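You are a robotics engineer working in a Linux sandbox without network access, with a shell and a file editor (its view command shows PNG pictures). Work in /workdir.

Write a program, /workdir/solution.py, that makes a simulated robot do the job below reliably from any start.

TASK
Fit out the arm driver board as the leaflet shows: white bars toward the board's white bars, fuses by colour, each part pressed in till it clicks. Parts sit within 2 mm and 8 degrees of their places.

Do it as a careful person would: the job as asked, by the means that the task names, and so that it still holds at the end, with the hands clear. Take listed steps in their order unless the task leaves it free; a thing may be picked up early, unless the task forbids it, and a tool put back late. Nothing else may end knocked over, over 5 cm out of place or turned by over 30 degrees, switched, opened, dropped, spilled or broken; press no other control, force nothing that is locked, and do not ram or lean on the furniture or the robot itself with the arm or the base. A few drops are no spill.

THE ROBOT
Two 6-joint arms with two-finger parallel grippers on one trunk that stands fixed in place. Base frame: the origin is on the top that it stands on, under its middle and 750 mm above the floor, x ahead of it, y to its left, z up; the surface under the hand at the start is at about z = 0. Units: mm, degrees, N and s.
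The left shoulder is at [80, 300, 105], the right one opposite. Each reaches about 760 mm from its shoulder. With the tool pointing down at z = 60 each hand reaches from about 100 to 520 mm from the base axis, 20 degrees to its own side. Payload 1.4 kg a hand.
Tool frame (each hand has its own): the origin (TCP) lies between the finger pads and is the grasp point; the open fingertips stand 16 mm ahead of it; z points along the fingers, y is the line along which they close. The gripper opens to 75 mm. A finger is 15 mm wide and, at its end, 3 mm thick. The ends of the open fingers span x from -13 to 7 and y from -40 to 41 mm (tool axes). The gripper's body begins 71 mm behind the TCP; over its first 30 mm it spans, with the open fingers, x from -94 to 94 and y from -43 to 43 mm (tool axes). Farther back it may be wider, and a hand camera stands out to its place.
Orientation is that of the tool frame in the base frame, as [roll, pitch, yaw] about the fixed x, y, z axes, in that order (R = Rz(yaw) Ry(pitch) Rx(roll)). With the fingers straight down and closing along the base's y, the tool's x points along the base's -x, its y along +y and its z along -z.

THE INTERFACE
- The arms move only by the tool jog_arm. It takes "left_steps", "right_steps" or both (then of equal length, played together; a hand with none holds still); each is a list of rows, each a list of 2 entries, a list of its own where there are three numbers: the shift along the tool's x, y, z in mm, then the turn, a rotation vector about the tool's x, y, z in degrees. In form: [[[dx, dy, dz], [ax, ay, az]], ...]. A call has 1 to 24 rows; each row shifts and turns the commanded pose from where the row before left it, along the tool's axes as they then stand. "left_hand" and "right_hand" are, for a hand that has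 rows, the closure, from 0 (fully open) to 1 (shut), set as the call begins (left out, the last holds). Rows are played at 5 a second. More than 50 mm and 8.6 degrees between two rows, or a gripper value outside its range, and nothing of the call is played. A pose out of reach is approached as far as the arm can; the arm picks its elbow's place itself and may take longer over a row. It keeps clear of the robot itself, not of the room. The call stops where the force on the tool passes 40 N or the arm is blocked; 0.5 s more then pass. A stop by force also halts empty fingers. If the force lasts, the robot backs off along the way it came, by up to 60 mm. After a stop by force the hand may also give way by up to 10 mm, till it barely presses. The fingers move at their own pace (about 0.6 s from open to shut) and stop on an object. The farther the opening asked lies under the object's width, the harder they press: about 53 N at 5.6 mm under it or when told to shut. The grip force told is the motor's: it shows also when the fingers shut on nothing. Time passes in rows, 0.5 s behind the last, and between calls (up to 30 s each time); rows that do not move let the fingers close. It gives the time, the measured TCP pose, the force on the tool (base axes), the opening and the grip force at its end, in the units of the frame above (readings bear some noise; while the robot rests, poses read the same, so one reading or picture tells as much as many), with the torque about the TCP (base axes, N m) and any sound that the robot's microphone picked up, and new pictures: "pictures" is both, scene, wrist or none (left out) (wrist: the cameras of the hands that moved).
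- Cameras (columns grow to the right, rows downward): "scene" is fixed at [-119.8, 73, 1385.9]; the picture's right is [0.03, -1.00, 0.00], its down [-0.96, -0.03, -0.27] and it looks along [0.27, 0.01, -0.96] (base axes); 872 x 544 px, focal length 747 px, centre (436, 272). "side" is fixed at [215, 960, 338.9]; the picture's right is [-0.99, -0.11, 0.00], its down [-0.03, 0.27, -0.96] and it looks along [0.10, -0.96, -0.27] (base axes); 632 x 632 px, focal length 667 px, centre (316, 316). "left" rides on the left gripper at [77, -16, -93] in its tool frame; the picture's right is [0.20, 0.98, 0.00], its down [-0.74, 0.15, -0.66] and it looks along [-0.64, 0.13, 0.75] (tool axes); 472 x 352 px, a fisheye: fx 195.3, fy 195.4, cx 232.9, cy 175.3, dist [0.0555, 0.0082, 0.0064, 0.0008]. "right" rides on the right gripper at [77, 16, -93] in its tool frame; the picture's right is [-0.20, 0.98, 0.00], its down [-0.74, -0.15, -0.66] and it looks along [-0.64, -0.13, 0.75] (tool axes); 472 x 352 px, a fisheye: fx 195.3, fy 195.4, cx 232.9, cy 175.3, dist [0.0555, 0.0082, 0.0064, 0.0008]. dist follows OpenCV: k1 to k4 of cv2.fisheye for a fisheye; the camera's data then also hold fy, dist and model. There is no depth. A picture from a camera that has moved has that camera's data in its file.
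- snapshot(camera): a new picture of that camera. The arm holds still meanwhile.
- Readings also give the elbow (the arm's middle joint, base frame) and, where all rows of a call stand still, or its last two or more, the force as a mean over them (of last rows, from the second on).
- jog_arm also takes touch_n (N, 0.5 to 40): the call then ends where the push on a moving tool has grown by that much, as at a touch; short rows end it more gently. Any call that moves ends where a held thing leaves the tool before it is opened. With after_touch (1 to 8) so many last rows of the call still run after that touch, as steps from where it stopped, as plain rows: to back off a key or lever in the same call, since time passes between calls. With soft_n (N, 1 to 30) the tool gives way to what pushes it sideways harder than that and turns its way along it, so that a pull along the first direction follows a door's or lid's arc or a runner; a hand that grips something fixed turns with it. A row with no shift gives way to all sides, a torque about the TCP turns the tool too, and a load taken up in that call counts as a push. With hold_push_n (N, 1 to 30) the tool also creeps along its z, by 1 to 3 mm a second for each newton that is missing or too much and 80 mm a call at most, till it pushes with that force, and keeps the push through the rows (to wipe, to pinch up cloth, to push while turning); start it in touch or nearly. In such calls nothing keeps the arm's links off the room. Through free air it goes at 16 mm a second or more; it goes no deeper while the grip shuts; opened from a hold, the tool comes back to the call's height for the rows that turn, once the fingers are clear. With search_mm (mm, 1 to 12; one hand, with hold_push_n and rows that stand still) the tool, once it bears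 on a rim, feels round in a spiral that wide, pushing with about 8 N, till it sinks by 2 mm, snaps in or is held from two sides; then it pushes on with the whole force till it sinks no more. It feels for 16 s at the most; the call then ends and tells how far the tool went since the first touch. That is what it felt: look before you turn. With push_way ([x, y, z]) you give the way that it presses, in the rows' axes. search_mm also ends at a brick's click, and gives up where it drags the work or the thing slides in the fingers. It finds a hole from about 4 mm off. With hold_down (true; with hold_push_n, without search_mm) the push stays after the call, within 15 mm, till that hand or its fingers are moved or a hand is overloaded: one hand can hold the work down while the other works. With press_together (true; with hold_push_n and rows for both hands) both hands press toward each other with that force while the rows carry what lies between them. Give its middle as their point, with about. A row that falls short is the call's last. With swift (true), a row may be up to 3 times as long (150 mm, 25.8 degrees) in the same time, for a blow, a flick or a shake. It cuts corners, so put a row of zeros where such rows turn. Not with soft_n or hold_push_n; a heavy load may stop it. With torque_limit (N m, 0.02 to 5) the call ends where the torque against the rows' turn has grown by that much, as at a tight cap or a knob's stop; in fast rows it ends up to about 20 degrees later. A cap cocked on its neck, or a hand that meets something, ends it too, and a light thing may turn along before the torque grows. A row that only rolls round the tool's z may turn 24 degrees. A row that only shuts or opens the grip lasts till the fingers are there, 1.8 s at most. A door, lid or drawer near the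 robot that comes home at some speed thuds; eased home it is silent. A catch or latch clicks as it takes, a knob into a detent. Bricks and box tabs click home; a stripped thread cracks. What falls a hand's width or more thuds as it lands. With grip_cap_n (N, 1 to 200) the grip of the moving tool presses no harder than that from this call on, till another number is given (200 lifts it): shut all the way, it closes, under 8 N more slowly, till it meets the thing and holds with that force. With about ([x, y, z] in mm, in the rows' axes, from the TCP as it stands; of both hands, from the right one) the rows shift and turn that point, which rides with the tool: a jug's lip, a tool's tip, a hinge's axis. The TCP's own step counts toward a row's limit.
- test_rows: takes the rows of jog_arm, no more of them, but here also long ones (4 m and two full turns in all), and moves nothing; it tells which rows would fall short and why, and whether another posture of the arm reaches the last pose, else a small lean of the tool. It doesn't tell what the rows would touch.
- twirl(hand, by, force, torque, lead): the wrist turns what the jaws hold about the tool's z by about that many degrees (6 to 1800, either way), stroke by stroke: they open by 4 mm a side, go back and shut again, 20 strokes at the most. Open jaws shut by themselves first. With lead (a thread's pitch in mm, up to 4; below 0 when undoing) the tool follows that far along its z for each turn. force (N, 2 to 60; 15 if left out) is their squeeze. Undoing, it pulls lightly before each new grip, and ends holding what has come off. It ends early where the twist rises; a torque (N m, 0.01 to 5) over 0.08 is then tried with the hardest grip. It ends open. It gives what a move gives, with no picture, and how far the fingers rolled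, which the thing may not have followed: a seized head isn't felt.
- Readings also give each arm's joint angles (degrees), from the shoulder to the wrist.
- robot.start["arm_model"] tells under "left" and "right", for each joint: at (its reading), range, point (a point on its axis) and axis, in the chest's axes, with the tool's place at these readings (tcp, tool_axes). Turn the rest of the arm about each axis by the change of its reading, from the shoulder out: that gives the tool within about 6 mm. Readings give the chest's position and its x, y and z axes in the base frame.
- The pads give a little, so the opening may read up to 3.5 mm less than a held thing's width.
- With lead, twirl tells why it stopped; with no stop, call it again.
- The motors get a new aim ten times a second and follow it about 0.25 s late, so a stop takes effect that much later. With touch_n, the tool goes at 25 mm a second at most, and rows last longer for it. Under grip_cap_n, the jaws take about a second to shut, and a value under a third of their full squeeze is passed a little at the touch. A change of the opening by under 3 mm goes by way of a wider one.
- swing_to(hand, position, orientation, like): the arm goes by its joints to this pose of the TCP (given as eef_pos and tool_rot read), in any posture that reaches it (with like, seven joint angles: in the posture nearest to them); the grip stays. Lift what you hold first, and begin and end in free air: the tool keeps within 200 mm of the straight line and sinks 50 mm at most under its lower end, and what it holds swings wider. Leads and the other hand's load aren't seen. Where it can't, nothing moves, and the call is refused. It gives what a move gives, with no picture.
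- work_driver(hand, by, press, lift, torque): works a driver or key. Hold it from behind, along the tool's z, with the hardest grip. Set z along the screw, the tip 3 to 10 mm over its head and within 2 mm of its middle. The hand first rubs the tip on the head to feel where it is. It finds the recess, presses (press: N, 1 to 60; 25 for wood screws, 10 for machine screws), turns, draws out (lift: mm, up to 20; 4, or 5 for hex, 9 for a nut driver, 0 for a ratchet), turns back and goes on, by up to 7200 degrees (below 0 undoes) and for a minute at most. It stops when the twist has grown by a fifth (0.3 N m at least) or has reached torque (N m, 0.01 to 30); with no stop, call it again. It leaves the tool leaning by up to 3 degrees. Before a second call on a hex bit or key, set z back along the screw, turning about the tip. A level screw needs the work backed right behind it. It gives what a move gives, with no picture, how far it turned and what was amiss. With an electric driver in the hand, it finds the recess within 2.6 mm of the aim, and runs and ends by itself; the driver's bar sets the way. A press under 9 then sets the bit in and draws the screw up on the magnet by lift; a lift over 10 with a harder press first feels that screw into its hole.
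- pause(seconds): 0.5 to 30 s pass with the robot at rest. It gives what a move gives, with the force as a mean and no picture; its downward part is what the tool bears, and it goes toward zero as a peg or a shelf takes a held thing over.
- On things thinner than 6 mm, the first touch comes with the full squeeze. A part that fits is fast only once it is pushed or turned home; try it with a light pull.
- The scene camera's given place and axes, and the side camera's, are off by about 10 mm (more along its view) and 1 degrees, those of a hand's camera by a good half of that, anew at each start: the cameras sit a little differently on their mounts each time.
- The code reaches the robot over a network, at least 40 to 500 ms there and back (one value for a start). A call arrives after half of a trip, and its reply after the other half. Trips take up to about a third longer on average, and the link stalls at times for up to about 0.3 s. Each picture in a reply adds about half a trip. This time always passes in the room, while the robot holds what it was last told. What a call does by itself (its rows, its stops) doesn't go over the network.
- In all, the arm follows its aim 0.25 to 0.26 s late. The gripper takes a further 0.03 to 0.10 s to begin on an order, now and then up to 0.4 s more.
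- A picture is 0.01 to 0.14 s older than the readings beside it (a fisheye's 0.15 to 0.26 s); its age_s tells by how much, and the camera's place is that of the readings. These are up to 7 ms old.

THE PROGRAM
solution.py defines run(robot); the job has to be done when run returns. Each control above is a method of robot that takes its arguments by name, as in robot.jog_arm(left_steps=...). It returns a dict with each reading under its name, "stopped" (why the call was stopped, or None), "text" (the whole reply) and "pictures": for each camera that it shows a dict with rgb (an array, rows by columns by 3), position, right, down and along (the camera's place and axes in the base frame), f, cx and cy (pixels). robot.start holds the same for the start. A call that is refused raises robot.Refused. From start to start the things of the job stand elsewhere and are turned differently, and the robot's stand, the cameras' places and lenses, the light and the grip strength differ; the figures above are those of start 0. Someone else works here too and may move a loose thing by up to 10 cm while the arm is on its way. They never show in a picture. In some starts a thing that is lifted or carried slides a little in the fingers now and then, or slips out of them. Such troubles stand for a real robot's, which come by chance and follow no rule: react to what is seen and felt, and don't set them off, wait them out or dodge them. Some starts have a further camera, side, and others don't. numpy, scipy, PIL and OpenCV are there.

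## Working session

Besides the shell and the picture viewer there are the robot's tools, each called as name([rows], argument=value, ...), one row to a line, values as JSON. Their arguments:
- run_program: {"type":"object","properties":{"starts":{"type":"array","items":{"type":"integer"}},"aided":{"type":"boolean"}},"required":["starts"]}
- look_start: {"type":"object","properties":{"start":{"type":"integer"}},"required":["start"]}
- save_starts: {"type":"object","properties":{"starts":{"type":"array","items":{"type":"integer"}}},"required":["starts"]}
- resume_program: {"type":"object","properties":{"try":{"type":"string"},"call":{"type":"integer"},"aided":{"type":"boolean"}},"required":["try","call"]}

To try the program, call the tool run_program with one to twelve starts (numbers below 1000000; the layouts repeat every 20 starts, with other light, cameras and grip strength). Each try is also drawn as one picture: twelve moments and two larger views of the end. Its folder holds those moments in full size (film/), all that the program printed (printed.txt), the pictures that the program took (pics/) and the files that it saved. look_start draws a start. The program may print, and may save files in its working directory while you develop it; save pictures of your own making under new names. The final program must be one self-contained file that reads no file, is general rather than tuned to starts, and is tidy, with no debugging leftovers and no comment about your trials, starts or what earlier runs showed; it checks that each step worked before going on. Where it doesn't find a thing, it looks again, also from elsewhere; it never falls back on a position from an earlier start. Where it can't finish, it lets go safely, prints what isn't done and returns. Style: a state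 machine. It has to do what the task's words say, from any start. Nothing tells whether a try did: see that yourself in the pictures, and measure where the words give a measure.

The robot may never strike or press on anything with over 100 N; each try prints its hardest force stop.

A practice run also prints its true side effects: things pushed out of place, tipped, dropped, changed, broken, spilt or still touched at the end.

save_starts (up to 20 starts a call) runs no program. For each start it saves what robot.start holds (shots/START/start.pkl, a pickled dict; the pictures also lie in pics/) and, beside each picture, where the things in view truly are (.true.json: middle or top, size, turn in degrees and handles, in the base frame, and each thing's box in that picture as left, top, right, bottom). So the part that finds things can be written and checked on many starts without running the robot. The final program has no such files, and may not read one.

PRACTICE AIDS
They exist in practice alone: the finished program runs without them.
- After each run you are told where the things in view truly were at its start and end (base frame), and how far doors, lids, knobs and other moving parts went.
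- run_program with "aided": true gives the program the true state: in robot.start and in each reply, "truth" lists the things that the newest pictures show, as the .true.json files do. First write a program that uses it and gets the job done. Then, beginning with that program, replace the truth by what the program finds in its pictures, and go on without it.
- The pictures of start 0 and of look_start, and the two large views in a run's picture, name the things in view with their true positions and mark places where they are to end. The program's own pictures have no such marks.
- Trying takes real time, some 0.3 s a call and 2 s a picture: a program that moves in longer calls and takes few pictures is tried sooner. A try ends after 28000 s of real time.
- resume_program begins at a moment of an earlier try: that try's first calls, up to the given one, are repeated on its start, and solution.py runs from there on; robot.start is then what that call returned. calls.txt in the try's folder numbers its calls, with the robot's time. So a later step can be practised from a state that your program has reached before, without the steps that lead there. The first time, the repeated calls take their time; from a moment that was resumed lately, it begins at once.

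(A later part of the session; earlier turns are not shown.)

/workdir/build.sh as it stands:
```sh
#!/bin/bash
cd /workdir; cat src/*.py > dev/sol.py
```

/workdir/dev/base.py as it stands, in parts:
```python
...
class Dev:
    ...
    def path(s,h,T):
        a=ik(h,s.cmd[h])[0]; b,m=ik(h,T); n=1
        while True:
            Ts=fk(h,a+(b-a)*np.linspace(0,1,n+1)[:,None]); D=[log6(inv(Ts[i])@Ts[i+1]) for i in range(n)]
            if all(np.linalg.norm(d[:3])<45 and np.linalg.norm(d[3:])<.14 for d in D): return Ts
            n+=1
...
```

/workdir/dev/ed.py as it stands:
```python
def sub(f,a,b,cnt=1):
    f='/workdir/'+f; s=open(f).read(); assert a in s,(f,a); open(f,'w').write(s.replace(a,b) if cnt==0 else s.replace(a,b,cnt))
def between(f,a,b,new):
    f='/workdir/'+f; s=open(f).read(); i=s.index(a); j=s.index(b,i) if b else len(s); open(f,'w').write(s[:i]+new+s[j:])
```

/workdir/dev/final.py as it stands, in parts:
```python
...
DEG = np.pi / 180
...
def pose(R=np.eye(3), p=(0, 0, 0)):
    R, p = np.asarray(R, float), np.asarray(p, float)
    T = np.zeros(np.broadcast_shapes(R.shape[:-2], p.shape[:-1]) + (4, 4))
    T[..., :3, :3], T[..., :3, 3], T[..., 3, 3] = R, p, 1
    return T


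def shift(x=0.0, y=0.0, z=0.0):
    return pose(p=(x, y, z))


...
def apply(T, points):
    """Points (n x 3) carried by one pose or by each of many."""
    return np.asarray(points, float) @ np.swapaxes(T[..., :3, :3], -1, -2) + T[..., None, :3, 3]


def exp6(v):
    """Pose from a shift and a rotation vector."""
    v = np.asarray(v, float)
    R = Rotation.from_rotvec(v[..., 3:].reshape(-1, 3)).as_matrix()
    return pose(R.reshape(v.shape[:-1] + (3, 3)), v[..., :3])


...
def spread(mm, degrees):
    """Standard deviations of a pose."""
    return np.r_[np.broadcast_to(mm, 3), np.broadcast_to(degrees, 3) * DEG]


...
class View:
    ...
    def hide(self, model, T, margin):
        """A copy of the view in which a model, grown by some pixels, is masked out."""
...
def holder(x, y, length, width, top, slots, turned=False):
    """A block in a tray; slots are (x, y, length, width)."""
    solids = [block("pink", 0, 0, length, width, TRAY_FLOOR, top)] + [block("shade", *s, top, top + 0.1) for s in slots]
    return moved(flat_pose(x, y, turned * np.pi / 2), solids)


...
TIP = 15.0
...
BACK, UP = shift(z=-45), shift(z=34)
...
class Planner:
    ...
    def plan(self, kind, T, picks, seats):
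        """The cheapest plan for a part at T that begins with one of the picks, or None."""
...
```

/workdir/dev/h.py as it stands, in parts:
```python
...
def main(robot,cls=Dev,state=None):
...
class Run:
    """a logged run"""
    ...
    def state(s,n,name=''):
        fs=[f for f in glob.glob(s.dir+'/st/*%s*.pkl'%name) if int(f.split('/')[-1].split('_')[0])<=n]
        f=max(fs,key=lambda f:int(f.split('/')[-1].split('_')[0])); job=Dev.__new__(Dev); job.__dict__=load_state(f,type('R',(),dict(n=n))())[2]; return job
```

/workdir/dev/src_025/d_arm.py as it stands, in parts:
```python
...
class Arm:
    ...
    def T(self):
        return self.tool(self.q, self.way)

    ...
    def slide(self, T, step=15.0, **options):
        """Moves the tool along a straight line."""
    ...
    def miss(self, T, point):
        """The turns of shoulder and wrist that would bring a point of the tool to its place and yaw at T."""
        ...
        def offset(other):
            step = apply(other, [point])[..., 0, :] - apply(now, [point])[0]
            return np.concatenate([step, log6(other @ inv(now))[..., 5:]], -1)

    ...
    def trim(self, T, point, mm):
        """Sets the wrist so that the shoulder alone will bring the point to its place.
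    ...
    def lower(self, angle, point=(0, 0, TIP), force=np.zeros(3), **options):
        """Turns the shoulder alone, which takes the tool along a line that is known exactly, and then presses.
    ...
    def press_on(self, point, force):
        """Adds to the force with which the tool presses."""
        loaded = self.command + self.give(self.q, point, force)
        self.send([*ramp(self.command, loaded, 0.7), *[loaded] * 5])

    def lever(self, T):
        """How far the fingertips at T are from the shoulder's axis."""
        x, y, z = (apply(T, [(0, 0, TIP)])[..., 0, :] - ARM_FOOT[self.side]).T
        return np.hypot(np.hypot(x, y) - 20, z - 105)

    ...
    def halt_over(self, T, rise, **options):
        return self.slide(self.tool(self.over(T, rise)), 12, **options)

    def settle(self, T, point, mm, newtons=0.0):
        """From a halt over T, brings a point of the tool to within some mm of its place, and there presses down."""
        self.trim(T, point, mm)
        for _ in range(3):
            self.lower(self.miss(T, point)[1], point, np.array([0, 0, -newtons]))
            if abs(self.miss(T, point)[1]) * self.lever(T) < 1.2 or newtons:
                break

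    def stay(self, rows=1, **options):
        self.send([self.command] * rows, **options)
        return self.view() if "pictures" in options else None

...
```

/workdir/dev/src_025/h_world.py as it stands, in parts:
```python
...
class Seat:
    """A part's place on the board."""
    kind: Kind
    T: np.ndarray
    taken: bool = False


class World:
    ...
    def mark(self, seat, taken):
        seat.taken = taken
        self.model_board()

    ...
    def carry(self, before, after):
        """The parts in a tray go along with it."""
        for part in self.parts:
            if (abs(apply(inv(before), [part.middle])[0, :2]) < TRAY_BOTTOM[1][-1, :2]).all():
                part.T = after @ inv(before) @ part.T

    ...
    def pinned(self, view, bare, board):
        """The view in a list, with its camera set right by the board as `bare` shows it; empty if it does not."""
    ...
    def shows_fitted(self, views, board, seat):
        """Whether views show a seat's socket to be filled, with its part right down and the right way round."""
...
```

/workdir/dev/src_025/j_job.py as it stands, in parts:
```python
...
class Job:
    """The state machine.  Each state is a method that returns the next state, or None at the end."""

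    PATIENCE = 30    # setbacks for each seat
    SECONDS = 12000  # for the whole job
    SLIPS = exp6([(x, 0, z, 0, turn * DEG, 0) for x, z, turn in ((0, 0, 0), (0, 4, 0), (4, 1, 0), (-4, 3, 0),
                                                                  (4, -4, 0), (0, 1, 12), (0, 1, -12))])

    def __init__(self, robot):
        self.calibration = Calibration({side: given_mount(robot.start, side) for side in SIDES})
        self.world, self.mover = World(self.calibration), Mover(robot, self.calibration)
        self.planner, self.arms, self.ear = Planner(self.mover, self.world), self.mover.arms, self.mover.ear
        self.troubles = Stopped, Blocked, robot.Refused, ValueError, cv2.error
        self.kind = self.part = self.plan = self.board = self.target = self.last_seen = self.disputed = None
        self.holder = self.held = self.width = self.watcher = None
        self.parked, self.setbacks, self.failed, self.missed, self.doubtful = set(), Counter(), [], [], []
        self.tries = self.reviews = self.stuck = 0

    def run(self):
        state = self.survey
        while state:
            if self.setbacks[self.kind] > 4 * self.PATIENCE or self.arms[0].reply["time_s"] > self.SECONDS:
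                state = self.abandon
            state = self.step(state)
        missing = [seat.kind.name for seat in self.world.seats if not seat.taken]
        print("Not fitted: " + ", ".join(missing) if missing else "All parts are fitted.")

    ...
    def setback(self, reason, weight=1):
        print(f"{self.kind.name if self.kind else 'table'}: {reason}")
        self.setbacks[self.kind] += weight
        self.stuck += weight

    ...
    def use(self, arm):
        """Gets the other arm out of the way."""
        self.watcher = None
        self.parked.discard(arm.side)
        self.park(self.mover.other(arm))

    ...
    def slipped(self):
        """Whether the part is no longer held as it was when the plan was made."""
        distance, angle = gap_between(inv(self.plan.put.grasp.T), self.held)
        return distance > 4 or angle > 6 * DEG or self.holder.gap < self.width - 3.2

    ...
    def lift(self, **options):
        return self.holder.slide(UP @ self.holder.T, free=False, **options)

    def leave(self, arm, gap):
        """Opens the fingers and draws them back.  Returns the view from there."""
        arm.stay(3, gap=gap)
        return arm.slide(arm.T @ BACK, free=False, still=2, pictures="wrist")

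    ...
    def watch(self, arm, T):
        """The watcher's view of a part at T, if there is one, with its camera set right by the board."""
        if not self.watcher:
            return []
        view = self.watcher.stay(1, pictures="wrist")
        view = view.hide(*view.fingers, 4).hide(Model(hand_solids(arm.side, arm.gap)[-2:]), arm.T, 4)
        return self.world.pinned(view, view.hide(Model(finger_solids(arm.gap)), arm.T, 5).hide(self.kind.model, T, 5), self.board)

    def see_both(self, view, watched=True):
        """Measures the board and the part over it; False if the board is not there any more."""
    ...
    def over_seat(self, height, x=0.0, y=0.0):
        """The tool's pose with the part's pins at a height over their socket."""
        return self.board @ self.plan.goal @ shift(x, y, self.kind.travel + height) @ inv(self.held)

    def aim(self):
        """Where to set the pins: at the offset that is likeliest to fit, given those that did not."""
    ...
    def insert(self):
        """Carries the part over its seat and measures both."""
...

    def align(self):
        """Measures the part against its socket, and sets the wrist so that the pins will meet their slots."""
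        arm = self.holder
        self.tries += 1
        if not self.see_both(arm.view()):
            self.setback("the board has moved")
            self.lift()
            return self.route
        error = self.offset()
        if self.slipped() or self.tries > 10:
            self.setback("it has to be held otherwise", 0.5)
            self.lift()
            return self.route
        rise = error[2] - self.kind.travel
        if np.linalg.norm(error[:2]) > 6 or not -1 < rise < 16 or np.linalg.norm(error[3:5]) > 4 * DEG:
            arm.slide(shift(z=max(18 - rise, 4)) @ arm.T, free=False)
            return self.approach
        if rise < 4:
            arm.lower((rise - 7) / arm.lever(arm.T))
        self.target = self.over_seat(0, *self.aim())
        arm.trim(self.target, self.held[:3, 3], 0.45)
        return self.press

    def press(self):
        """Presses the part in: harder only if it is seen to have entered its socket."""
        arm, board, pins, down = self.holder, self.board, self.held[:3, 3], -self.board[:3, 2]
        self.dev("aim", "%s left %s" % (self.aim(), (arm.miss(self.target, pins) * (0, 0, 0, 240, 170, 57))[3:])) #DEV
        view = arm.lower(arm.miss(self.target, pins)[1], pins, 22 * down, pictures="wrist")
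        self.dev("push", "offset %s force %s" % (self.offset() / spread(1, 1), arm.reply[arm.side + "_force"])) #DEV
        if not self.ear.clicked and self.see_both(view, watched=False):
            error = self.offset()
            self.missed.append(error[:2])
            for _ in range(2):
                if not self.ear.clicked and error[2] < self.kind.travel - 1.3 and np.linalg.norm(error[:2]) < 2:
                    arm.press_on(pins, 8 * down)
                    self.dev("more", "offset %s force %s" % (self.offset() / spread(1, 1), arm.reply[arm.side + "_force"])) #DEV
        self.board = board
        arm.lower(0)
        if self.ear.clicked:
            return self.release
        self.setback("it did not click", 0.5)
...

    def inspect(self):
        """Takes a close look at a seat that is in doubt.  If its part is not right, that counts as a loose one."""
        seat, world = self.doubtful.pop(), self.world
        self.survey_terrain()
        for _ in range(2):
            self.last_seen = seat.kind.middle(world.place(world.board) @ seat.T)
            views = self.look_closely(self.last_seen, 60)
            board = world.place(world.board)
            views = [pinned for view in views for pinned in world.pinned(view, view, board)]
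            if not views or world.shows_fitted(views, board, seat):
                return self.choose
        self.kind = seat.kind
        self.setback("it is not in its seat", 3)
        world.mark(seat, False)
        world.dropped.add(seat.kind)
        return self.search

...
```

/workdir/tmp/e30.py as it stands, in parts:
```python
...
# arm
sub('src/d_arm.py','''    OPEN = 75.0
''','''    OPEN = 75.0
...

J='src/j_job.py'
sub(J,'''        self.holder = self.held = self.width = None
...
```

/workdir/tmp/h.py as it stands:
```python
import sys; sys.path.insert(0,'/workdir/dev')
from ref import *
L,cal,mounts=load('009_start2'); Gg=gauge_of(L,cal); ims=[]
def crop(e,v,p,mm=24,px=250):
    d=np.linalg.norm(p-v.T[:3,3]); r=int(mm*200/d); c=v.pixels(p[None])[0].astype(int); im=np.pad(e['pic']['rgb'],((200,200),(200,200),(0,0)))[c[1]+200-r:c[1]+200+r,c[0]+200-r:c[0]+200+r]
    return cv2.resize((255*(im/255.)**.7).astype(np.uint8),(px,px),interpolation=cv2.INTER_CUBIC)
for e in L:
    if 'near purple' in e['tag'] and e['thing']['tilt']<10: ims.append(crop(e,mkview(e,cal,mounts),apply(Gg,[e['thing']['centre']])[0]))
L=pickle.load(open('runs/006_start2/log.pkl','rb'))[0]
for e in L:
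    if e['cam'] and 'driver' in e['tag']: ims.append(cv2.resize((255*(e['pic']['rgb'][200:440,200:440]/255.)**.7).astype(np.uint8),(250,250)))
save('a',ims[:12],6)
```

```bash
cd /workdir; export OMP_NUM_THREADS=1 OPENBLAS_NUM_THREADS=1; python3 - <<'E'
import sys; sys.path.insert(0,'dev')
from ed import *
f='src/j_job.py'
s=open(f).read()
a=s.index('    def align(self):'); b=s.index('    def inspect(self):')
s=s[:a]+'''    def align(self):
        """Measures the part against its socket, and sets the wrist so that the pins will meet their slots."""
        arm, board = self.holder, self.board
        self.tries += 1
        steady, error = self.see_both(arm.view()), self.offset()
        aside, rise = np.linalg.norm(error[:2]), error[2] - self.kind.travel
        self.jams = self.jams + 1 if rise < -1.5 and aside < 2.3 + 0.3 * self.tries else 0
        if self.jams:
            self.board = board
            return self.unjam
        if not steady or self.slipped() or self.tries > 10:
            self.setback("it has to be held otherwise" if steady else "the board has moved", 0.5 if steady else 1)
            self.lift()
            return self.route
        if aside > 6 or not -1 < rise < 16 or np.linalg.norm(error[3:5]) > 4 * DEG:
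            arm.slide(shift(z=max(18 - rise, 4)) @ arm.T, free=False)
            return self.approach
        if rise < 4:
            arm.lower((rise - 7) / arm.lever(arm.T))
        self.target = self.over_seat(0, *self.aim())
        arm.trim(self.target, self.held[:3, 3], 0.45)
        return self.press

    def press(self):
        """Presses the part in.

        If it has entered its socket without a click, it is pressed harder; then the grip eases so that it can right itself.
        """
        arm, board, pins, down = self.holder, self.board, self.held[:3, 3], -self.board[:3, 2]
        self.dev("aim", "%s left %s" % (self.aim(), (arm.miss(self.target, pins) * (0, 0, 0, 240, 170, 57))[3:])) #DEV
        view, entered = arm.lower(arm.miss(self.target, pins)[1], pins, 22 * down, pictures="wrist"), self.jams > 0
        self.dev("push", "offset %s force %s" % (self.offset() / spread(1, 1), arm.reply[arm.side + "_force"])) #DEV
        if not self.ear.clicked and self.see_both(view, watched=False):
            error = self.offset()
            self.missed.append(error[:2])
            entered |= error[2] < self.kind.travel - 1.3 and np.linalg.norm(error[:2]) < 2
        if entered and not self.ear.clicked:
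            arm.press_on(pins, 8 * down)
            self.dev("more", "offset %s force %s" % (self.offset() / spread(1, 1), arm.reply[arm.side + "_force"])) #DEV
            arm.ease_grip(self.EASED_GRIPS[self.jams])
        self.board = board
        arm.lower(0)
        if self.ear.clicked:
            return self.release
        self.setback("it did not click", 0.5)
        arm.lower((self.offset()[2] - self.kind.travel - 8) / arm.lever(arm.T), pictures="wrist")
        return self.release if self.ear.clicked else self.align

    def unjam(self):
        """The part has stayed in its socket as the hand rose, so a lift would take the board along."""
        self.setback("it is jammed in its socket")
        self.target = self.over_seat(0)
        if self.jams < len(self.EASED_GRIPS):
            return self.press
        self.holder.lower(self.holder.miss(self.over_seat(-3), self.held[:3, 3])[1])
        return self.release

    def release(self):
        """Lets go of the part and checks that it stays in its seat."""
        arm, seat, world = self.holder, self.plan.seat, self.world
        self.carry(None, None)
        self.failed, self.doubtful, self.stuck = [], [seat], 0
        world.mark(seat, True)
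        view = self.leave(arm, self.plan.put.gap)
        seat.clicked, self.ear.clicked = self.ear.clicked, False
        if not seat.clicked:
            return self.press_home
        view = view.hide(*view.fingers, 3)
        views = world.pinned(view, view, self.board) + self.watch(arm, self.board @ seat.T)
        if world.shows_fitted(views, self.board, seat):
            self.doubtful = []
        return self.choose

    def press_home(self):
        """Presses with the shut fingertips on top of a part that stands in its socket and has not clicked."""
        arm, seat, kind = self.plan.put.arm, self.plan.seat, self.kind
        top = apply(self.board @ self.plan.goal, [(*kind.core[:2], kind.corners[:, 2].max() + 2)])[0]
        tool = pose(arm.T[:3, :3], top) @ shift(z=-TIP)
        self.use(arm)
        arm.slide(tool @ BACK, gap=0, still=3)
        for newtons in (20, 28):
            if not seat.clicked:
                arm.halt_over(tool, 7)
                arm.settle(tool, (0, 0, TIP), 0.7, newtons)
                arm.lower(-10 / arm.lever(arm.T))
                seat.clicked = self.ear.clicked
        arm.slide(tool @ BACK, free=False)
        return self.choose

'''+s[b:]
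open(f,'w').write(s)
sub(f,'''    SLIPS = exp6(''','''    EASED_GRIPS = (35,), (30, 22), (22, 12)  # in N, by how often a part has stayed jammed
    SLIPS = exp6(''')
sub(f,'self.tries = self.reviews = self.stuck = 0','self.tries = self.jams = self.reviews = self.stuck = 0')
sub(f,'''for seat in self.world.seats if not seat.taken]
        print("Not''','''for seat in self.world.seats if not (seat.taken and seat.clicked)]
        print("Not''')
sub('src/h_world.py','''    taken: bool = False
''','''    taken: bool = False
    clicked: bool = False
''')
sub('src/d_arm.py','''    def lever(self, T):''','''    def ease_grip(self, squeezes):
        """Holds with less and less force till there is a click, and then firmly again."""
        try:
            for newtons in squeezes:
                if not self.ear.clicked:
                    self.stay(4, grip_cap_n=newtons)
        finally:
            self.stay(1, grip_cap_n=200)

    def lever(self, T):''')
E
./build.sh; python3 fin.py; grep -n "ear.clicked" src/j_job.py; ls runs/024_start48/st | head -40 | tr '\n' ' '; tmp/seg.sh 024_start48 175 215 "board d|pinned|trim|twins" | cut -c1-170 | head -40
```

```text
undefined set()
unused {'__init__', '_'}
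no such attribute set()
2852 lines; long []
409:        self.ear.clicked = False
560:        if not self.ear.clicked and self.see_both(view, watched=False):
564:        if entered and not self.ear.clicked:
570:        if self.ear.clicked:
574:        return self.release if self.ear.clicked else self.align
592:        seat.clicked, self.ear.clicked = self.ear.clicked, False
613:                seat.clicked = self.ear.clicked
639:            if arm is self.holder and self.ear.clicked and self.plan and self.plan.seat:
026_choose_114.0.pkl 030_decide_164.1.pkl 038_route_183.7.pkl 041_align_195.4.pkl 048_choose_212.2.pkl 051_decide_224.3.pkl 057_route_238.2.pkl 060_align_248.7.pkl 071_choose_273.1.pkl 074_decide_285.9.pkl 083_route_314.6.pkl 092_decide_353.8.pkl 098_route_370.3.pkl 102_align_385.4.pkl 108_choose_401.9.pkl 119_choose_451.9.pkl 121_decide_465.8.pkl 127_route_481.1.pkl 130_align_491.9.pkl 133_align_498.1.pkl 139_choose_516.0.pkl 142_decide_530.2.pkl 152_route_559.6.pkl 156_align_575.2.pkl 158_route_580.3.pkl 163_align_597.6.pkl 171_choose_616.5.pkl 174_decide_627.9.pkl 181_route_648.8.pkl 184_align_660.2.pkl 191_align_682.3.pkl 202_align_712.5.pkl 216_align_748.2.pkl 230_align_783.5.pkl 244_align_819.1.pkl 257_align_852.9.pkl 271_align_887.8.pkl 285_align_922.7.pkl 288_align_930.2.pkl 294_align_949.7.pkl [176 639s cpu 141 real 1446,273M] pick driver
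   179 at d[-1.03 -1.24  0.23  0.07  0.32  0.44]
   180 grip gap 32.0 of 33.0
   181 held d[ 1.01  0.19 -0.85  0.29  0.02  2.94] ag 0.70 ex 320 sup 0.64 merit 841
[181 649s cpu 142 real 1463,273M] route driver
   plan 1.1 seat[22. 41.] | r w33 g0 c0.0 p[-4.  0. 24.] z[ 0.3 -0.  -1. ] | r w33 g7 c1.1 p[-4.  0. 24.] z[ 0.3 -0.  -1. ]
[181 649s cpu 142 real 1463,273M] insert driver
   182 held d[ 0.57  0.12  0.65 -0.25  0.31 -1.22] ag 0.70 ex 338 sup 0.61 merit 841 | slid d[ 0.56 -0.12  1.13 -0.29 -0.38 -0.42] ex 363
[182 653s cpu 143 real 1473,323M] post_watcher driver
   183 lookout 22, best 0.68, at [-260.5    57.56  161.24]
[183 658s cpu 143 real 1486,251M] approach driver
[184 660s cpu 143 real 1492,251M] align driver
   185 held d[ 0.05  0.42 -0.01  1.74 -0.02 -1.38] ag 0.75 ex 310 sup 0.55 merit 588
   185 offset [-0.27  2.22 11.15  1.83  0.46 -1.07]
[187 667s cpu 145 real 1514,262M] press driver
   187 aim [-0. -0.] left [ 0.43 -0.27 -0.34]
   188 push offset [-1.73  2.21 -3.16 -0.05  0.21  0.4 ] force [-1.0, -0.5, 20.3]
   188 held d[-0.04 -0.02 -0.05 -0.07  0.68 -0.17] ag 0.71 ex 349 sup 0.54 merit 733
   188 offset [ 0.9   0.24  1.03 -0.41 -0.01  0.47]
   189 more offset [ 0.3   0.13 -0.19 -0.4   0.08  0.27] force [-2.7, -1.4, 26.7]
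   ** 190 it did not click
[191 682s cpu 147 real 1566,263M] align driver
   192 held d[-0.49  0.17 -0.5   0.66  0.93  0.06] ag 0.70 ex 289 sup 0.51 merit 515
   192 offset [0.39 0.41 0.63 0.27 0.87 0.48]
[198 697s cpu 150 real 1619,273M] press driver
   198 aim [-0.3 -0. ] left [ 0.77 -0.05 -0.26]
   199 push offset [-3.08 -0.29 -4.61  0.01  2.15  0.03] force [-3.9, -3.6, 18.8]
   199 held d[ 0.16 -0.06  0.16 -0.16 -0.14 -0.25] ag 0.69 ex 292 sup 0.51 merit 619 | slid d[ 0.79 -0.03  1.2  -0.   -2.34  0.38] ex 320
   199 offset [ 0.48  0.37  0.52 -0.03  1.54 -0.12]
   200 more offset [-0.3   0.55 -0.49 -0.13  1.54 -0.15] force [-2.3, -0.7, 26.0]
   ** 201 it did not click
[202 712s cpu 151 real 1670,251M] align driver
   203 held d[-0.4  -0.09 -0.29 -0.53  0.72  0.05] ag 0.71 ex 264 sup 0.50 merit 473
   203 offset [ 0.1   0.27  0.38 -0.73  1.91 -0.12]
[212 733s cpu 155 real 1742,273M] press driver
   212 aim [-0.6 -0.3] left [1.23 0.64 0.5 ]
   213 push offset [-3.17 -0.05 -4.96 -0.98  3.19 -0.56] force [-1.3, -3.0, 18.0]
   213 held d[ 0.16 -0.04  0.09 -0.15 -0.3  -0.02] ag 0.69 ex 331 sup 0.53 merit 701
   213 offset [ 0.17  0.24  0.22 -0.79  2.42 -0.48]
   214 more offset [-0.32  0.04 -1.2  -0.79  2.52 -0.48] force [-3.3, -2.7, 26.4]
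```

```bash
cd /workdir; export OMP_NUM_THREADS=1 OPENBLAS_NUM_THREADS=1; python3 - <<'E'
import sys; sys.path.insert(0,'dev')
from ed import *
f='src/j_job.py'
sub(f,'''        view = self.leave(arm, self.plan.put.gap)
        seat.clicked, self.ear.clicked = self.ear.clicked, False
        if not seat.clicked:
            return self.press_home
''','''        seat.clicked = self.ear.clicked
        view = self.leave(arm, self.plan.put.gap)
        if not self.ear.clicked:
            return self.press_home
''')
sub(f,'''            if not seat.clicked:
                arm.halt_over(tool, 7)
                arm.settle(tool, (0, 0, TIP), 0.7, newtons)
                arm.lower(-10 / arm.lever(arm.T))
                seat.clicked = self.ear.clicked
''','''            if not self.ear.clicked:
                arm.halt_over(tool, 7)
                arm.settle(tool, (0, 0, TIP), 0.7, newtons)
                arm.lower(-10 / arm.lever(arm.T))
        seat.clicked = self.ear.clicked
''')
E
./build.sh; python3 fin.py; cat > dev/tjam.py <<'E'
from h import *
class T(Dev):
    SAVE=()
    #EASED_GRIPS=(),(),()
    def resumed(s):
        s.jams=s.stuck=0
        for l in (s.world.board,*s.world.trays): l.proof=0
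    def step(s,state):
        if state.__name__=='locate': return None
        return super().step(state)
def run(robot): main(robot,T)
E
./use.sh tjam
```

```text
undefined set()
unused {'__init__', '_'}
no such attribute set()
2852 lines; long []
```

resume_program(try="024_start48", call=184, aided=true)

```text
start 48: the program ran to its end; ended at 661 s after 0 calls; force stops 0; side effects: hub driver3 is still touched; picture: runs/029_start48/film.png
truly, at the start (base frame, mm): arm driver board middle [320.0, -98.0, 13.0], turned -90.0 degrees; purple driver module middle [395.0, 85.0, 18.0], turned 94.0 degrees; purple driver module middle [175.0, 99.0, 14.0], turned 87.0 degrees; purple driver module middle [407.0, 149.0, 18.0], turned -129.0 degrees; purple driver module middle [162.0, 14.0, 14.0], turned -155.0 degrees; black processor module middle [304.0, 276.0, 12.0], turned -144.0 degrees; blue display module middle [451.0, -104.0, 8.0], turned 14.0 degrees; orange relay middle [419.0, -347.0, 21.0], turned 19.0 degrees; green terminal plug middle [181.0, -158.0, 12.0], turned -5.0 degrees; orange relay middle [315.0, -254.0, 21.0], turned 149.0 degrees; green terminal plug middle [490.0, -444.0, 16.0], turned -1.0 degrees; red fuse middle [304.0, -393.0, 6.0], turned 6.0 degrees; blue fuse middle [153.0, -449.0, 2.0], turned 139.0 degrees; yellow fuse middle [229.0, -364.0, 6.0], turned 81.0 degrees; fuses and relays tray middle [360.0, -375.0, 21.0], turned -90.0 degrees; modules tray middle [360.0, 175.0, 21.0], turned -90.0 degrees
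truly, at the end (base frame, mm): arm driver board middle [320.0, -98.0, 13.0], turned -90.0 degrees; purple driver module middle [362.0, -164.0, 32.0], turned -89.0 degrees; purple driver module middle [362.0, -76.0, 32.0], turned -89.0 degrees; purple driver module middle [361.0, -32.0, 31.0], turned -90.0 degrees; purple driver module middle [363.0, -119.0, 43.0], turned -91.0 degrees; black processor module middle [314.0, -43.0, 26.0], turned -89.0 degrees; blue display module middle [314.0, -101.0, 25.0], turned -89.0 degrees; orange relay middle [419.0, -347.0, 21.0], turned 19.0 degrees; green terminal plug middle [181.0, -158.0, 12.0], turned -5.0 degrees; orange relay middle [315.0, -254.0, 21.0], turned 149.0 degrees; green terminal plug middle [490.0, -444.0, 16.0], turned -1.0 degrees; red fuse middle [304.0, -393.0, 6.0], turned 6.0 degrees; blue fuse middle [153.0, -449.0, 2.0], turned 139.0 degrees; yellow fuse middle [229.0, -364.0, 6.0], turned 81.0 degrees; driver board leaflet middle [615.0, -100.0, 133.0], turned -90.0 degrees; fuses and relays tray middle [360.0, -375.0, 21.0], turned -90.0 degrees
Traceback (most recent call last):
  File "/workdir/dev/h.py", line 87, in main
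    while st: st=job.step(st)
                 ~~~~~~~~^^^^
  File "/workdir/dev/tjam.py", line 10, in step
    return super().step(state)
           ~~~~~~~~~~~~^^^^^^^
  File "/workdir/dev/h.py", line 71, in step
    nxt=super().step(state)
  File "/workdir/dev/sol.py", line 2222, in step
    return state()
  File "/workdir/dev/sol.py", line 2719, in align
    steady, error = self.see_both(arm.view()), self.offset()
                                  ~~~~~~~~^^
  File "/workdir/dev/h.py", line 40, in view
    v=_view(s); r=s.robot
  File "/workdir/dev/sol.py", line 1092, in view
    view = View(self.reply["pictures"][self.side], self.calibration.camera(self.side, self.q, self.way))
  File "/workdir/dev/sol.py", line 224, in __init__
    self.image, self.T, self.scenery = picture["rgb"].astype(np.float32) / 255, T, []
                                       ^^^^^^^^^^^^^^^^^^^^^
AttributeError: 'NoneType' object has no attribute 'astype'
184 calls, cpu 2 rss 151 seats 5; 0 setbacks:
```

```bash
cd /workdir; d=$(ls -d runs/*_start48 | tail -1); echo $d; grep -v "board d\|pinned\|trim\|twins" $d/dev.txt | cut -c1-150 | head -50
```

```text
runs/029_start48
resumed /workdir/runs/024_start48/st/184_align_660.2.pkl
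[184 660s cpu 2 real 575,127M] align driver
```

```bash
cd /workdir; sed -i 's/        s.jams=s.stuck=0/        s.jams=s.stuck=0; s.holder.reply=s.rob.start/' dev/tjam.py
```

```text
(no output)
```

resume_program(try="024_start48", call=184, aided=true)

```text
start 48: the program ran to its end; ended at 796 s after 47 calls; force stops 0; side effects: none; picture: runs/030_start48/film.png
truly, at the start (base frame, mm): arm driver board middle [320.0, -98.0, 13.0], turned -90.0 degrees; purple driver module middle [395.0, 85.0, 18.0], turned 94.0 degrees; purple driver module middle [175.0, 99.0, 14.0], turned 87.0 degrees; purple driver module middle [407.0, 149.0, 18.0], turned -129.0 degrees; purple driver module middle [162.0, 14.0, 14.0], turned -155.0 degrees; black processor module middle [304.0, 276.0, 12.0], turned -144.0 degrees; blue display module middle [451.0, -104.0, 8.0], turned 14.0 degrees; orange relay middle [419.0, -347.0, 21.0], turned 19.0 degrees; green terminal plug middle [181.0, -158.0, 12.0], turned -5.0 degrees; orange relay middle [315.0, -254.0, 21.0], turned 149.0 degrees; green terminal plug middle [490.0, -444.0, 16.0], turned -1.0 degrees; red fuse middle [304.0, -393.0, 6.0], turned 6.0 degrees; blue fuse middle [153.0, -449.0, 2.0], turned 139.0 degrees; yellow fuse middle [229.0, -364.0, 6.0], turned 81.0 degrees; fuses and relays tray middle [360.0, -375.0, 21.0], turned -90.0 degrees; modules tray middle [360.0, 175.0, 21.0], turned -90.0 degrees
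truly, at the end (base frame, mm): arm driver board middle [320.0, -98.0, 13.0], turned -90.0 degrees; purple driver module middle [362.0, -164.0, 32.0], turned -89.0 degrees; purple driver module middle [362.0, -76.0, 32.0], turned -89.0 degrees; purple driver module middle [361.0, -32.0, 31.0], turned -90.0 degrees; purple driver module middle [361.0, -120.0, 32.0], turned -90.0 degrees; black processor module middle [314.0, -43.0, 26.0], turned -89.0 degrees; blue display module middle [314.0, -101.0, 25.0], turned -89.0 degrees; orange relay middle [419.0, -347.0, 21.0], turned 19.0 degrees; green terminal plug middle [181.0, -158.0, 12.0], turned -5.0 degrees; orange relay middle [315.0, -254.0, 21.0], turned 149.0 degrees; green terminal plug middle [490.0, -444.0, 16.0], turned -1.0 degrees; red fuse middle [304.0, -393.0, 6.0], turned 6.0 degrees; blue fuse middle [153.0, -449.0, 2.0], turned 139.0 degrees; yellow fuse middle [229.0, -364.0, 6.0], turned 81.0 degrees; blue t-shirt middle [311.0, 472.0, 28.0], its own corners (two of the hem, then the upper outer ends) [[252.0, 420.0, 2.0], [290.0, 508.0, 1.0], [369.0, 408.0, 1.0], [327.0, 425.0, 37.0]], the middle of its top edge [335.0, 435.0, 29.0], 22% lying open; driver board leaflet middle [615.0, -100.0, 133.0], turned -90.0 degrees
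231 calls, cpu 23 rss 304 seats 6; 7 setbacks: 192 driv it did not click; 202 driv it did not click; 204 driv it is jammed in its socket; 210 driv it did not click; 212 driv it is jammed in its socket; 218 driv it did not click; 220 driv it is jammed in its socket
```

```bash
cd /workdir; d=$(ls -d runs/*_start48 | tail -1); echo $d; grep -v "board d\|pinned\|trim\|twins" $d/dev.txt | cut -c1-150 | head -50; sed -i 's/#EASED/EASED/' dev/tjam.py
```

```text
runs/030_start48
resumed /workdir/runs/024_start48/st/184_align_660.2.pkl
[184 660s cpu 1 real 3,126M] align driver
   185 held d[-0.02  0.35 -0.02  1.44  0.23 -1.34] ag 0.76 ex 316 sup 0.55 merit 595
   185 offset [-0.32  2.16 11.17  1.56  0.71 -1.03]
[190 672s cpu 3 real 22,186M] press driver
   190 aim [-0. -0.] left [ 0.44 -0.54 -0.45]
   191 push offset [-3.91  1.43  1.32  0.17  1.05  0.35] force [-2.0, -1.7, 22.3]
   191 held d[-0.14 -0.02  0.06 -0.15  0.7  -0.41] ag 0.70 ex 371 sup 0.55 merit 783
   191 offset [-2.21  1.07  5.2  -0.08  1.1   0.24]
   ** 192 it did not click
[193 684s cpu 5 real 47,160M] align driver
   194 held d[ 0.06 -0.2   0.02 -0.78  0.52 -0.21] ag 0.73 ex 294 sup 0.52 merit 535
   194 offset [-2.47  1.87  9.68 -0.27  1.97  0.12]
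[197 693s cpu 7 real 67,162M] press driver
   197 aim [-0. -0.] left [ 0.37  0.21 -0.17]
   198 push offset [-4.29  0.43 -4.31 -1.47  1.46  0.04] force [-1.0, -0.9, 19.7]
   198 held d[ 0.26 -0.03  0.23 -0.07 -1.17  0.08] ag 0.72 ex 343 sup 0.52 merit 697 | slid d[ 1.02 -0.05  1.44  0.05 -2.51  0.03] ex 357
   198 offset [ 0.82 -0.06  1.31 -1.6  -1.    0.37]
   199 more offset [ 0.05 -0.26 -0.22 -1.6  -0.9   0.37] force [-1.8, -1.5, 27.4]
   ** 202 it did not click
[203 711s cpu 9 real 109,185M] align driver
   204 held d[-0.24  0.17 -0.87  0.65 -0.18 -0.2 ] ag 0.71 ex 285 sup 0.50 merit 493
   204 offset [ 0.6   0.12  0.65 -0.74 -0.78 -0.12]
[204 714s cpu 12 real 119,162M] unjam driver
   ** 204 it is jammed in its socket
[204 714s cpu 12 real 119,162M] press driver
   204 aim [-0.3 -0. ] left [2.58 0.01 0.37]
   205 push offset [-4.38  0.59 -5.22 -0.8   0.71 -0.45] force [-4.8, -4.0, 18.7]
   205 held d[ 0.24 -0.04  0.37 -0.09 -0.48 -0.02] ag 0.71 ex 334 sup 0.52 merit 690 | slid d[ 1.03 -0.1   2.36 -0.07 -1.05  0.04] ex 357
   205 offset [ 0.83  0.13  0.73 -0.88 -0.96 -0.33]
   206 more offset [ 0.43  0.09 -0.48 -0.97 -0.86 -0.36] force [-2.2, -2.3, 26.2]
   ** 210 it did not click
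[211 736s cpu 14 real 168,203M] align driver
   212 held d[-0.07  0.05 -0.18  0.21  0.1  -0.1 ] ag 0.73 ex 310 sup 0.51 merit 536
   212 offset [ 0.76  0.16  0.6  -0.7  -0.93 -0.51]
[212 738s cpu 17 real 176,162M] unjam driver
   ** 212 it is jammed in its socket
[212 738s cpu 17 real 176,162M] press driver
   212 aim [-0.6 -0.3] left [ 3.1  -0.27  0.58]
   213 push offset [-4.24  0.71 -5.01 -0.87  0.32 -0.83] force [-3.1, -2.6, 18.6]
   213 held d[ 0.12 -0.02  0.23 -0.08 -0.24  0.02] ag 0.70 ex 349 sup 0.50 merit 671 | slid d[ 1.77 -0.17  2.29 -0.41 -3.6  -0.32] ex 364
   213 offset [ 0.9   0.15  0.79 -0.99 -1.18 -0.59]
   214 more offset [ 0.05 -0.02 -0.34 -0.99 -1.18 -0.49] force [-2.2, -1.8, 26.3]
   ** 218 it did not click
[219 760s cpu 18 real 220,184M] align driver
   220 held d[-0.17  0.07 -0.28  0.05  0.22 -0.  ] ag 0.72 ex 301 sup 0.51 merit 519
   220 offset [ 0.77  0.24  0.61 -0.95 -0.77 -0.83]
[220 763s cpu 21 real 228,162M] unjam driver
   ** 220 it is jammed in its socket
[221 766s cpu 21 real 235,162M] release driver
```

```bash
cd /workdir; export OMP_NUM_THREADS=1 OPENBLAS_NUM_THREADS=1; grep -v "board d\|pinned\|trim\|twins" runs/030_start48/dev.txt | cut -c1-150 | tail -12; python3 - <<'E'
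import sys; sys.path.insert(0,'dev')
from h import *
r=Run('030_start48')
for n,name,k,rep in r.trace:
    if n>=197 and (n<=212 or n>220): print(n,len(k.get('right_steps',[])),k.get('grip_cap_n'),k.get('right_hand'),rep['right_eef_pos'],rep['right_tool_rot'],rep['right_force'],rep['right_finger_gap'],rep['right_gripper_force'],rep.get('heard'))
for v in r.V:
    for t in v['truth']:
        if ('driver module' in t['name'] and abs(t['centre'][1]+120)<10) or t['name']=='arm driver board': print(v['n'],t['name'][:6],t['centre'],t.get('yaw'),t.get('tilt'),end=' | ')
    print()
E
```

```text
   220 held d[-0.17  0.07 -0.28  0.05  0.22 -0.  ] ag 0.72 ex 301 sup 0.51 merit 519
   220 offset [ 0.77  0.24  0.61 -0.95 -0.77 -0.83]
[220 763s cpu 21 real 228,162M] unjam driver
   ** 220 it is jammed in its socket
[221 766s cpu 21 real 235,162M] release driver
[223 770s cpu 21 real 239,161M] press_home driver
   ! 227 heard : snap
[229 788s cpu 21 real 257,161M] choose driver
[229 788s cpu 21 real 257,161M] inspect driver
   231 seated d[ 0.3   0.23  2.31  1.37 -2.48 -0.4 ] ag 0.84 ex 700 sup 0.61 merit 1235
      reverse merit -91 filled 1954
[231 796s cpu 23 real 267,179M] choose driver
197 4 None None [358.3, -109.3, 56.3] [-178.1, -15.1, -90.4] [1.5, 2.5, -2.0] 32.0 57.8 None
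198 21 None None [357.4, -106.1, 38.6] [-179.6, -15.4, -90.1] [-1.0, -0.9, 19.7] 32.0 58.0 None
199 11 None None [357.2, -105.3, 37.1] [-179.6, -15.3, -90.1] [-1.8, -1.5, 27.4] 32.0 58.1 None
200 4 35 None [357.4, -105.8, 37.0] [-179.7, -15.3, -90.2] [-3.9, -3.3, 26.5] 32.0 35.5 None
201 1 200 None [357.5, -105.7, 37.0] [-179.7, -15.3, -90.2] [-3.5, -4.2, 26.6] 32.0 57.1 None
202 11 None None [357.2, -108.5, 42.6] [-179.5, -16.1, -90.0] [0.4, 0.6, 0.8] 32.0 57.6 None
203 6 None None [357.9, -109.2, 44.9] [-179.2, -15.5, -90.5] [4.9, 5.9, -5.8] 32.0 57.2 None
204 0 None None [357.8, -109.1, 44.9] [-179.2, -15.4, -90.5] [5.2, 4.3, -5.6] 32.0 57.6 None
205 20 None None [357.5, -106.2, 38.4] [-179.5, -14.8, -90.5] [-4.8, -4.0, 18.7] 32.0 57.1 None
206 11 None None [357.5, -105.8, 37.2] [-179.6, -14.7, -90.5] [-2.2, -2.3, 26.2] 32.0 57.6 None
207 4 30 None [357.6, -106.0, 37.2] [-179.6, -14.7, -90.6] [-0.6, -0.5, 26.8] 32.0 30.3 None
208 4 22 None [357.4, -105.8, 37.1] [-179.6, -14.8, -90.6] [-3.6, -1.3, 26.0] 32.2 23.7 None
209 1 200 None [357.6, -105.8, 37.2] [-179.6, -14.7, -90.6] [-1.4, 0.5, 27.0] 32.0 57.1 None
210 11 None None [357.8, -109.1, 42.4] [-179.4, -15.5, -90.6] [-1.1, 0.2, 1.3] 32.0 56.3 None
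211 6 None None [357.9, -108.5, 44.5] [-179.2, -15.4, -90.6] [5.3, 2.2, -6.9] 32.0 56.1 None
212 0 None None [357.9, -108.5, 44.6] [-179.2, -15.4, -90.6] [3.7, 3.1, -6.9] 32.0 56.5 None
221 6 None None [358.1, -109.2, 43.5] [-179.6, -15.2, -90.9] [0.6, -0.3, -3.7] 32.0 54.9 None
222 3 None 0.4666666666666667 [358.4, -109.4, 43.6] [-179.6, -15.1, -91.0] [0.2, 0.1, -2.0] 39.8 0.0 None
223 5 None None [360.4, -97.9, 86.2] [-179.7, -14.9, -91.7] [-4.7, -5.3, -2.1] 39.8 0.2 None
224 0 None None [360.2, -97.6, 86.3] [-179.7, -14.9, -91.6] [-4.5, -5.4, -2.2] 39.8 0.0 None
225 5 None 1.0 [372.9, -92.4, 101.1] [-177.6, -13.3, -91.5] [-4.5, -4.4, -2.4] 0.0 44.7 None
226 5 None None [363.7, -109.8, 70.1] [-178.5, -14.1, -91.2] [4.6, 5.3, -0.1] 0.0 44.6 None
227 21 None None [363.6, -104.8, 59.3] [-179.6, -13.8, -91.1] [-4.3, -2.7, 18.2] 0.0 44.6 snap
228 11 None None [365.2, -105.1, 72.7] [-178.1, -13.1, -91.3] [3.2, 2.8, -0.3] 0.0 44.2 None
229 4 None None [374.5, -89.1, 104.2] [-176.9, -12.6, -92.5] [-5.4, -6.3, -3.2] 0.0 44.8 None
230 9 None None [348.7, -79.1, 88.2] [170.5, 15.7, -64.5] [3.8, 4.2, 1.6] 0.0 44.3 None
231 19 None None [406.6, -75.2, 88.9] [166.8, 18.1, -178.6] [5.0, 3.4, 1.1] 0.0 44.0 None
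184 arm dr [320.0, -98.0, 13.0] -90.0 0 | 184 purple [363.0, -119.0, 43.0] -91.0 2 | 
185 arm dr [320.0, -98.0, 13.0] -90.0 0 | 185 purple [363.0, -119.0, 43.0] -91.0 2 | 
191 arm dr [320.0, -98.0, 13.0] -90.0 0 | 191 purple [362.0, -118.0, 37.0] -89.0 1 | 
193 arm dr [320.0, -98.0, 13.0] -90.0 0 | 193 purple [363.0, -117.0, 42.0] -89.0 1 | 
193 arm dr [320.0, -98.0, 13.0] -90.0 0 | 193 purple [363.0, -117.0, 42.0] -89.0 1 | 
194 arm dr [320.0, -98.0, 13.0] -90.0 0 | 194 purple [363.0, -117.0, 42.0] -89.0 1 | 
198 arm dr [320.0, -98.0, 13.0] -90.0 0 | 198 purple [361.0, -120.0, 33.0] -89.0 1 | 
203 arm dr [320.0, -98.0, 13.0] -90.0 0 | 203 purple [361.0, -120.0, 33.0] -89.0 1 | 
203 arm dr [320.0, -98.0, 13.0] -90.0 0 | 203 purple [361.0, -120.0, 33.0] -89.0 1 | 
204 arm dr [320.0, -98.0, 13.0] -90.0 0 | 204 purple [361.0, -120.0, 33.0] -89.0 1 | 
205 arm dr [320.0, -98.0, 13.0] -90.0 0 | 205 purple [361.0, -120.0, 33.0] -90.0 1 | 
211 arm dr [320.0, -98.0, 13.0] -90.0 0 | 211 purple [361.0, -120.0, 33.0] -90.0 1 | 
211 arm dr [320.0, -98.0, 13.0] -90.0 0 | 211 purple [361.0, -120.0, 33.0] -90.0 1 | 
212 arm dr [320.0, -98.0, 13.0] -90.0 0 | 212 purple [361.0, -120.0, 33.0] -90.0 1 | 
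213 arm dr [320.0, -98.0, 13.0] -90.0 0 | 213 purple [361.0, -120.0, 33.0] -90.0 1 | 
219 arm dr [320.0, -98.0, 13.0] -90.0 0 | 219 purple [361.0, -120.0, 33.0] -90.0 1 | 
219 arm dr [320.0, -98.0, 13.0] -90.0 0 | 219 purple [361.0, -120.0, 33.0] -90.0 1 | 
220 arm dr [320.0, -98.0, 13.0] -90.0 0 | 220 purple [361.0, -120.0, 33.0] -90.0 1 | 
223 arm dr [320.0, -98.0, 13.0] -90.0 0 | 223 purple [361.0, -120.0, 33.0] -90.0 1 | 
230 arm dr [320.0, -98.0, 13.0] -90.0 0 | 230 purple [361.0, -120.0, 32.0] -90.0 3 | 
230 arm dr [320.0, -98.0, 13.0] -90.0 0 | 230 purple [361.0, -120.0, 32.0] -90.0 3 | 
231 arm dr [320.0, -98.0, 13.0] -90.0 0 | 231 purple [361.0, -120.0, 32.0] -90.0 3 | 
231 arm dr [320.0, -98.0, 13.0] -90.0 0 | 231 purple [361.0, -120.0, 32.0] -90.0 3 | 
```

```bash
cd /workdir; python3 - <<'E'
import sys; sys.path.insert(0,'dev')
from ed import *
sub('src/j_job.py','EASED_GRIPS = (35,), (30, 22), (22, 12)  # in N, by how often a part has stayed jammed','EASED_GRIPS = (35,), (28, 18)  # in N: at a first press, and for a part that has stayed jammed')
E
./build.sh; for d in runs/02[1-4]_start*; do awk -v d=$d '/^\[/{k=$NF; s=$(NF-1)" "$(NF-2)} /\*\* .*(slipped out|has slid)/{print d,k,$2,$4,$5,$6}' $d/dev.txt; done | sed 's/runs.//' | head -40; grep -c "" /dev/null; grep -h "heard" runs/02[1-4]_start*/dev.txt | awk '{$1="";$2=""; print}' | sort | uniq -c
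```

```text
022_start15 fuse 205 slipped out of
023_start20 fuse 178 has slid in
024_start43 fuse 296 slipped out of
024_start50 fuse 528 slipped out of
0
      6   heard : pop
    381   heard : snap
```

```bash
cd /workdir; ls; ls runs | tail -15; export OMP_NUM_THREADS=1 OPENBLAS_NUM_THREADS=1; wc -l src/*.py; cat fin.py; cat build.sh use.sh
```

```text
build.sh
dev
fin.py
mont.py
pics
runs
shots
solution.py
src
start0
tmp
use.sh
025_start60
025_start61
025_start62
025_start63
025_start64
025_start65
025_start66
025_start67
025_start68
025_start69
026_start69
027_start69
028_start69
029_start48
030_start48
   161 src/a_geometry.py
   370 src/b_vision.py
   168 src/c_models.py
   417 src/d_arm.py
   221 src/e_room.py
   218 src/f_find.py
   115 src/g_parts.py
   250 src/h_world.py
   267 src/i_plan.py
   684 src/j_job.py
  2871 total
"""makes the self-contained solution from src/"""
import glob,re,ast,builtins,sys
text=''.join(open(f).read().rstrip('\n')+'\n' for f in sorted(glob.glob('/workdir/src/*.py')))
text=''.join(l for l in text.splitlines(True) if not l.rstrip().endswith('#DEV'))
text=re.sub(r'\n+(# -{10,} [^\n]*\n)\n*',r'\n\n\n\1\n',text)
assert 'dprint' not in text and '.dev(' not in text
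tree=ast.parse(text)
bound=set(dir(builtins))
for n in ast.walk(tree):
    if isinstance(n,(ast.FunctionDef,ast.ClassDef)): bound.add(n.name)
    elif isinstance(n,ast.Name) and not isinstance(n.ctx,ast.Load): bound.add(n.id)
    elif isinstance(n,ast.arg): bound.add(n.arg)
    elif isinstance(n,ast.alias): bound.add((n.asname or n.name).split('.')[0])
    elif isinstance(n,ast.ExceptHandler) and n.name: bound.add(n.name)
loads={n.id for n in ast.walk(tree) if isinstance(n,ast.Name) and isinstance(n.ctx,ast.Load)}
attrs={n.attr for n in ast.walk(tree) if isinstance(n,ast.Attribute) and isinstance(n.ctx,ast.Load)}
print('undefined',loads-bound)
defs={n.name for n in ast.walk(tree) if isinstance(n,(ast.FunctionDef,ast.ClassDef))}
stores={n.id for n in ast.walk(tree) if isinstance(n,ast.Name) and isinstance(n.ctx,ast.Store)}|{n.attr for n in ast.walk(tree) if isinstance(n,ast.Attribute) and isinstance(n.ctx,ast.Store)}
print('unused',(defs|stores)-loads-attrs)
selfs={n.attr for n in ast.walk(tree) if isinstance(n,ast.Attribute) and isinstance(n.ctx,ast.Load) and isinstance(n.value,ast.Name) and n.value.id=='self'}
print('no such attribute',selfs-defs-stores)
print(len(text.splitlines()),'lines; long',[i+1 for i,l in enumerate(text.splitlines()) if len(l)>130])
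open('/workdir/dev/final.py','w').write(text)
if sys.argv[1:]: open('/workdir/solution.py','w').write(text)
#!/bin/bash
cd /workdir; cat src/*.py > dev/sol.py
#!/bin/bash
printf "import sys\nsys.path.insert(0,'/workdir/dev')\nfrom $1 import run\n" > /workdir/solution.py
```

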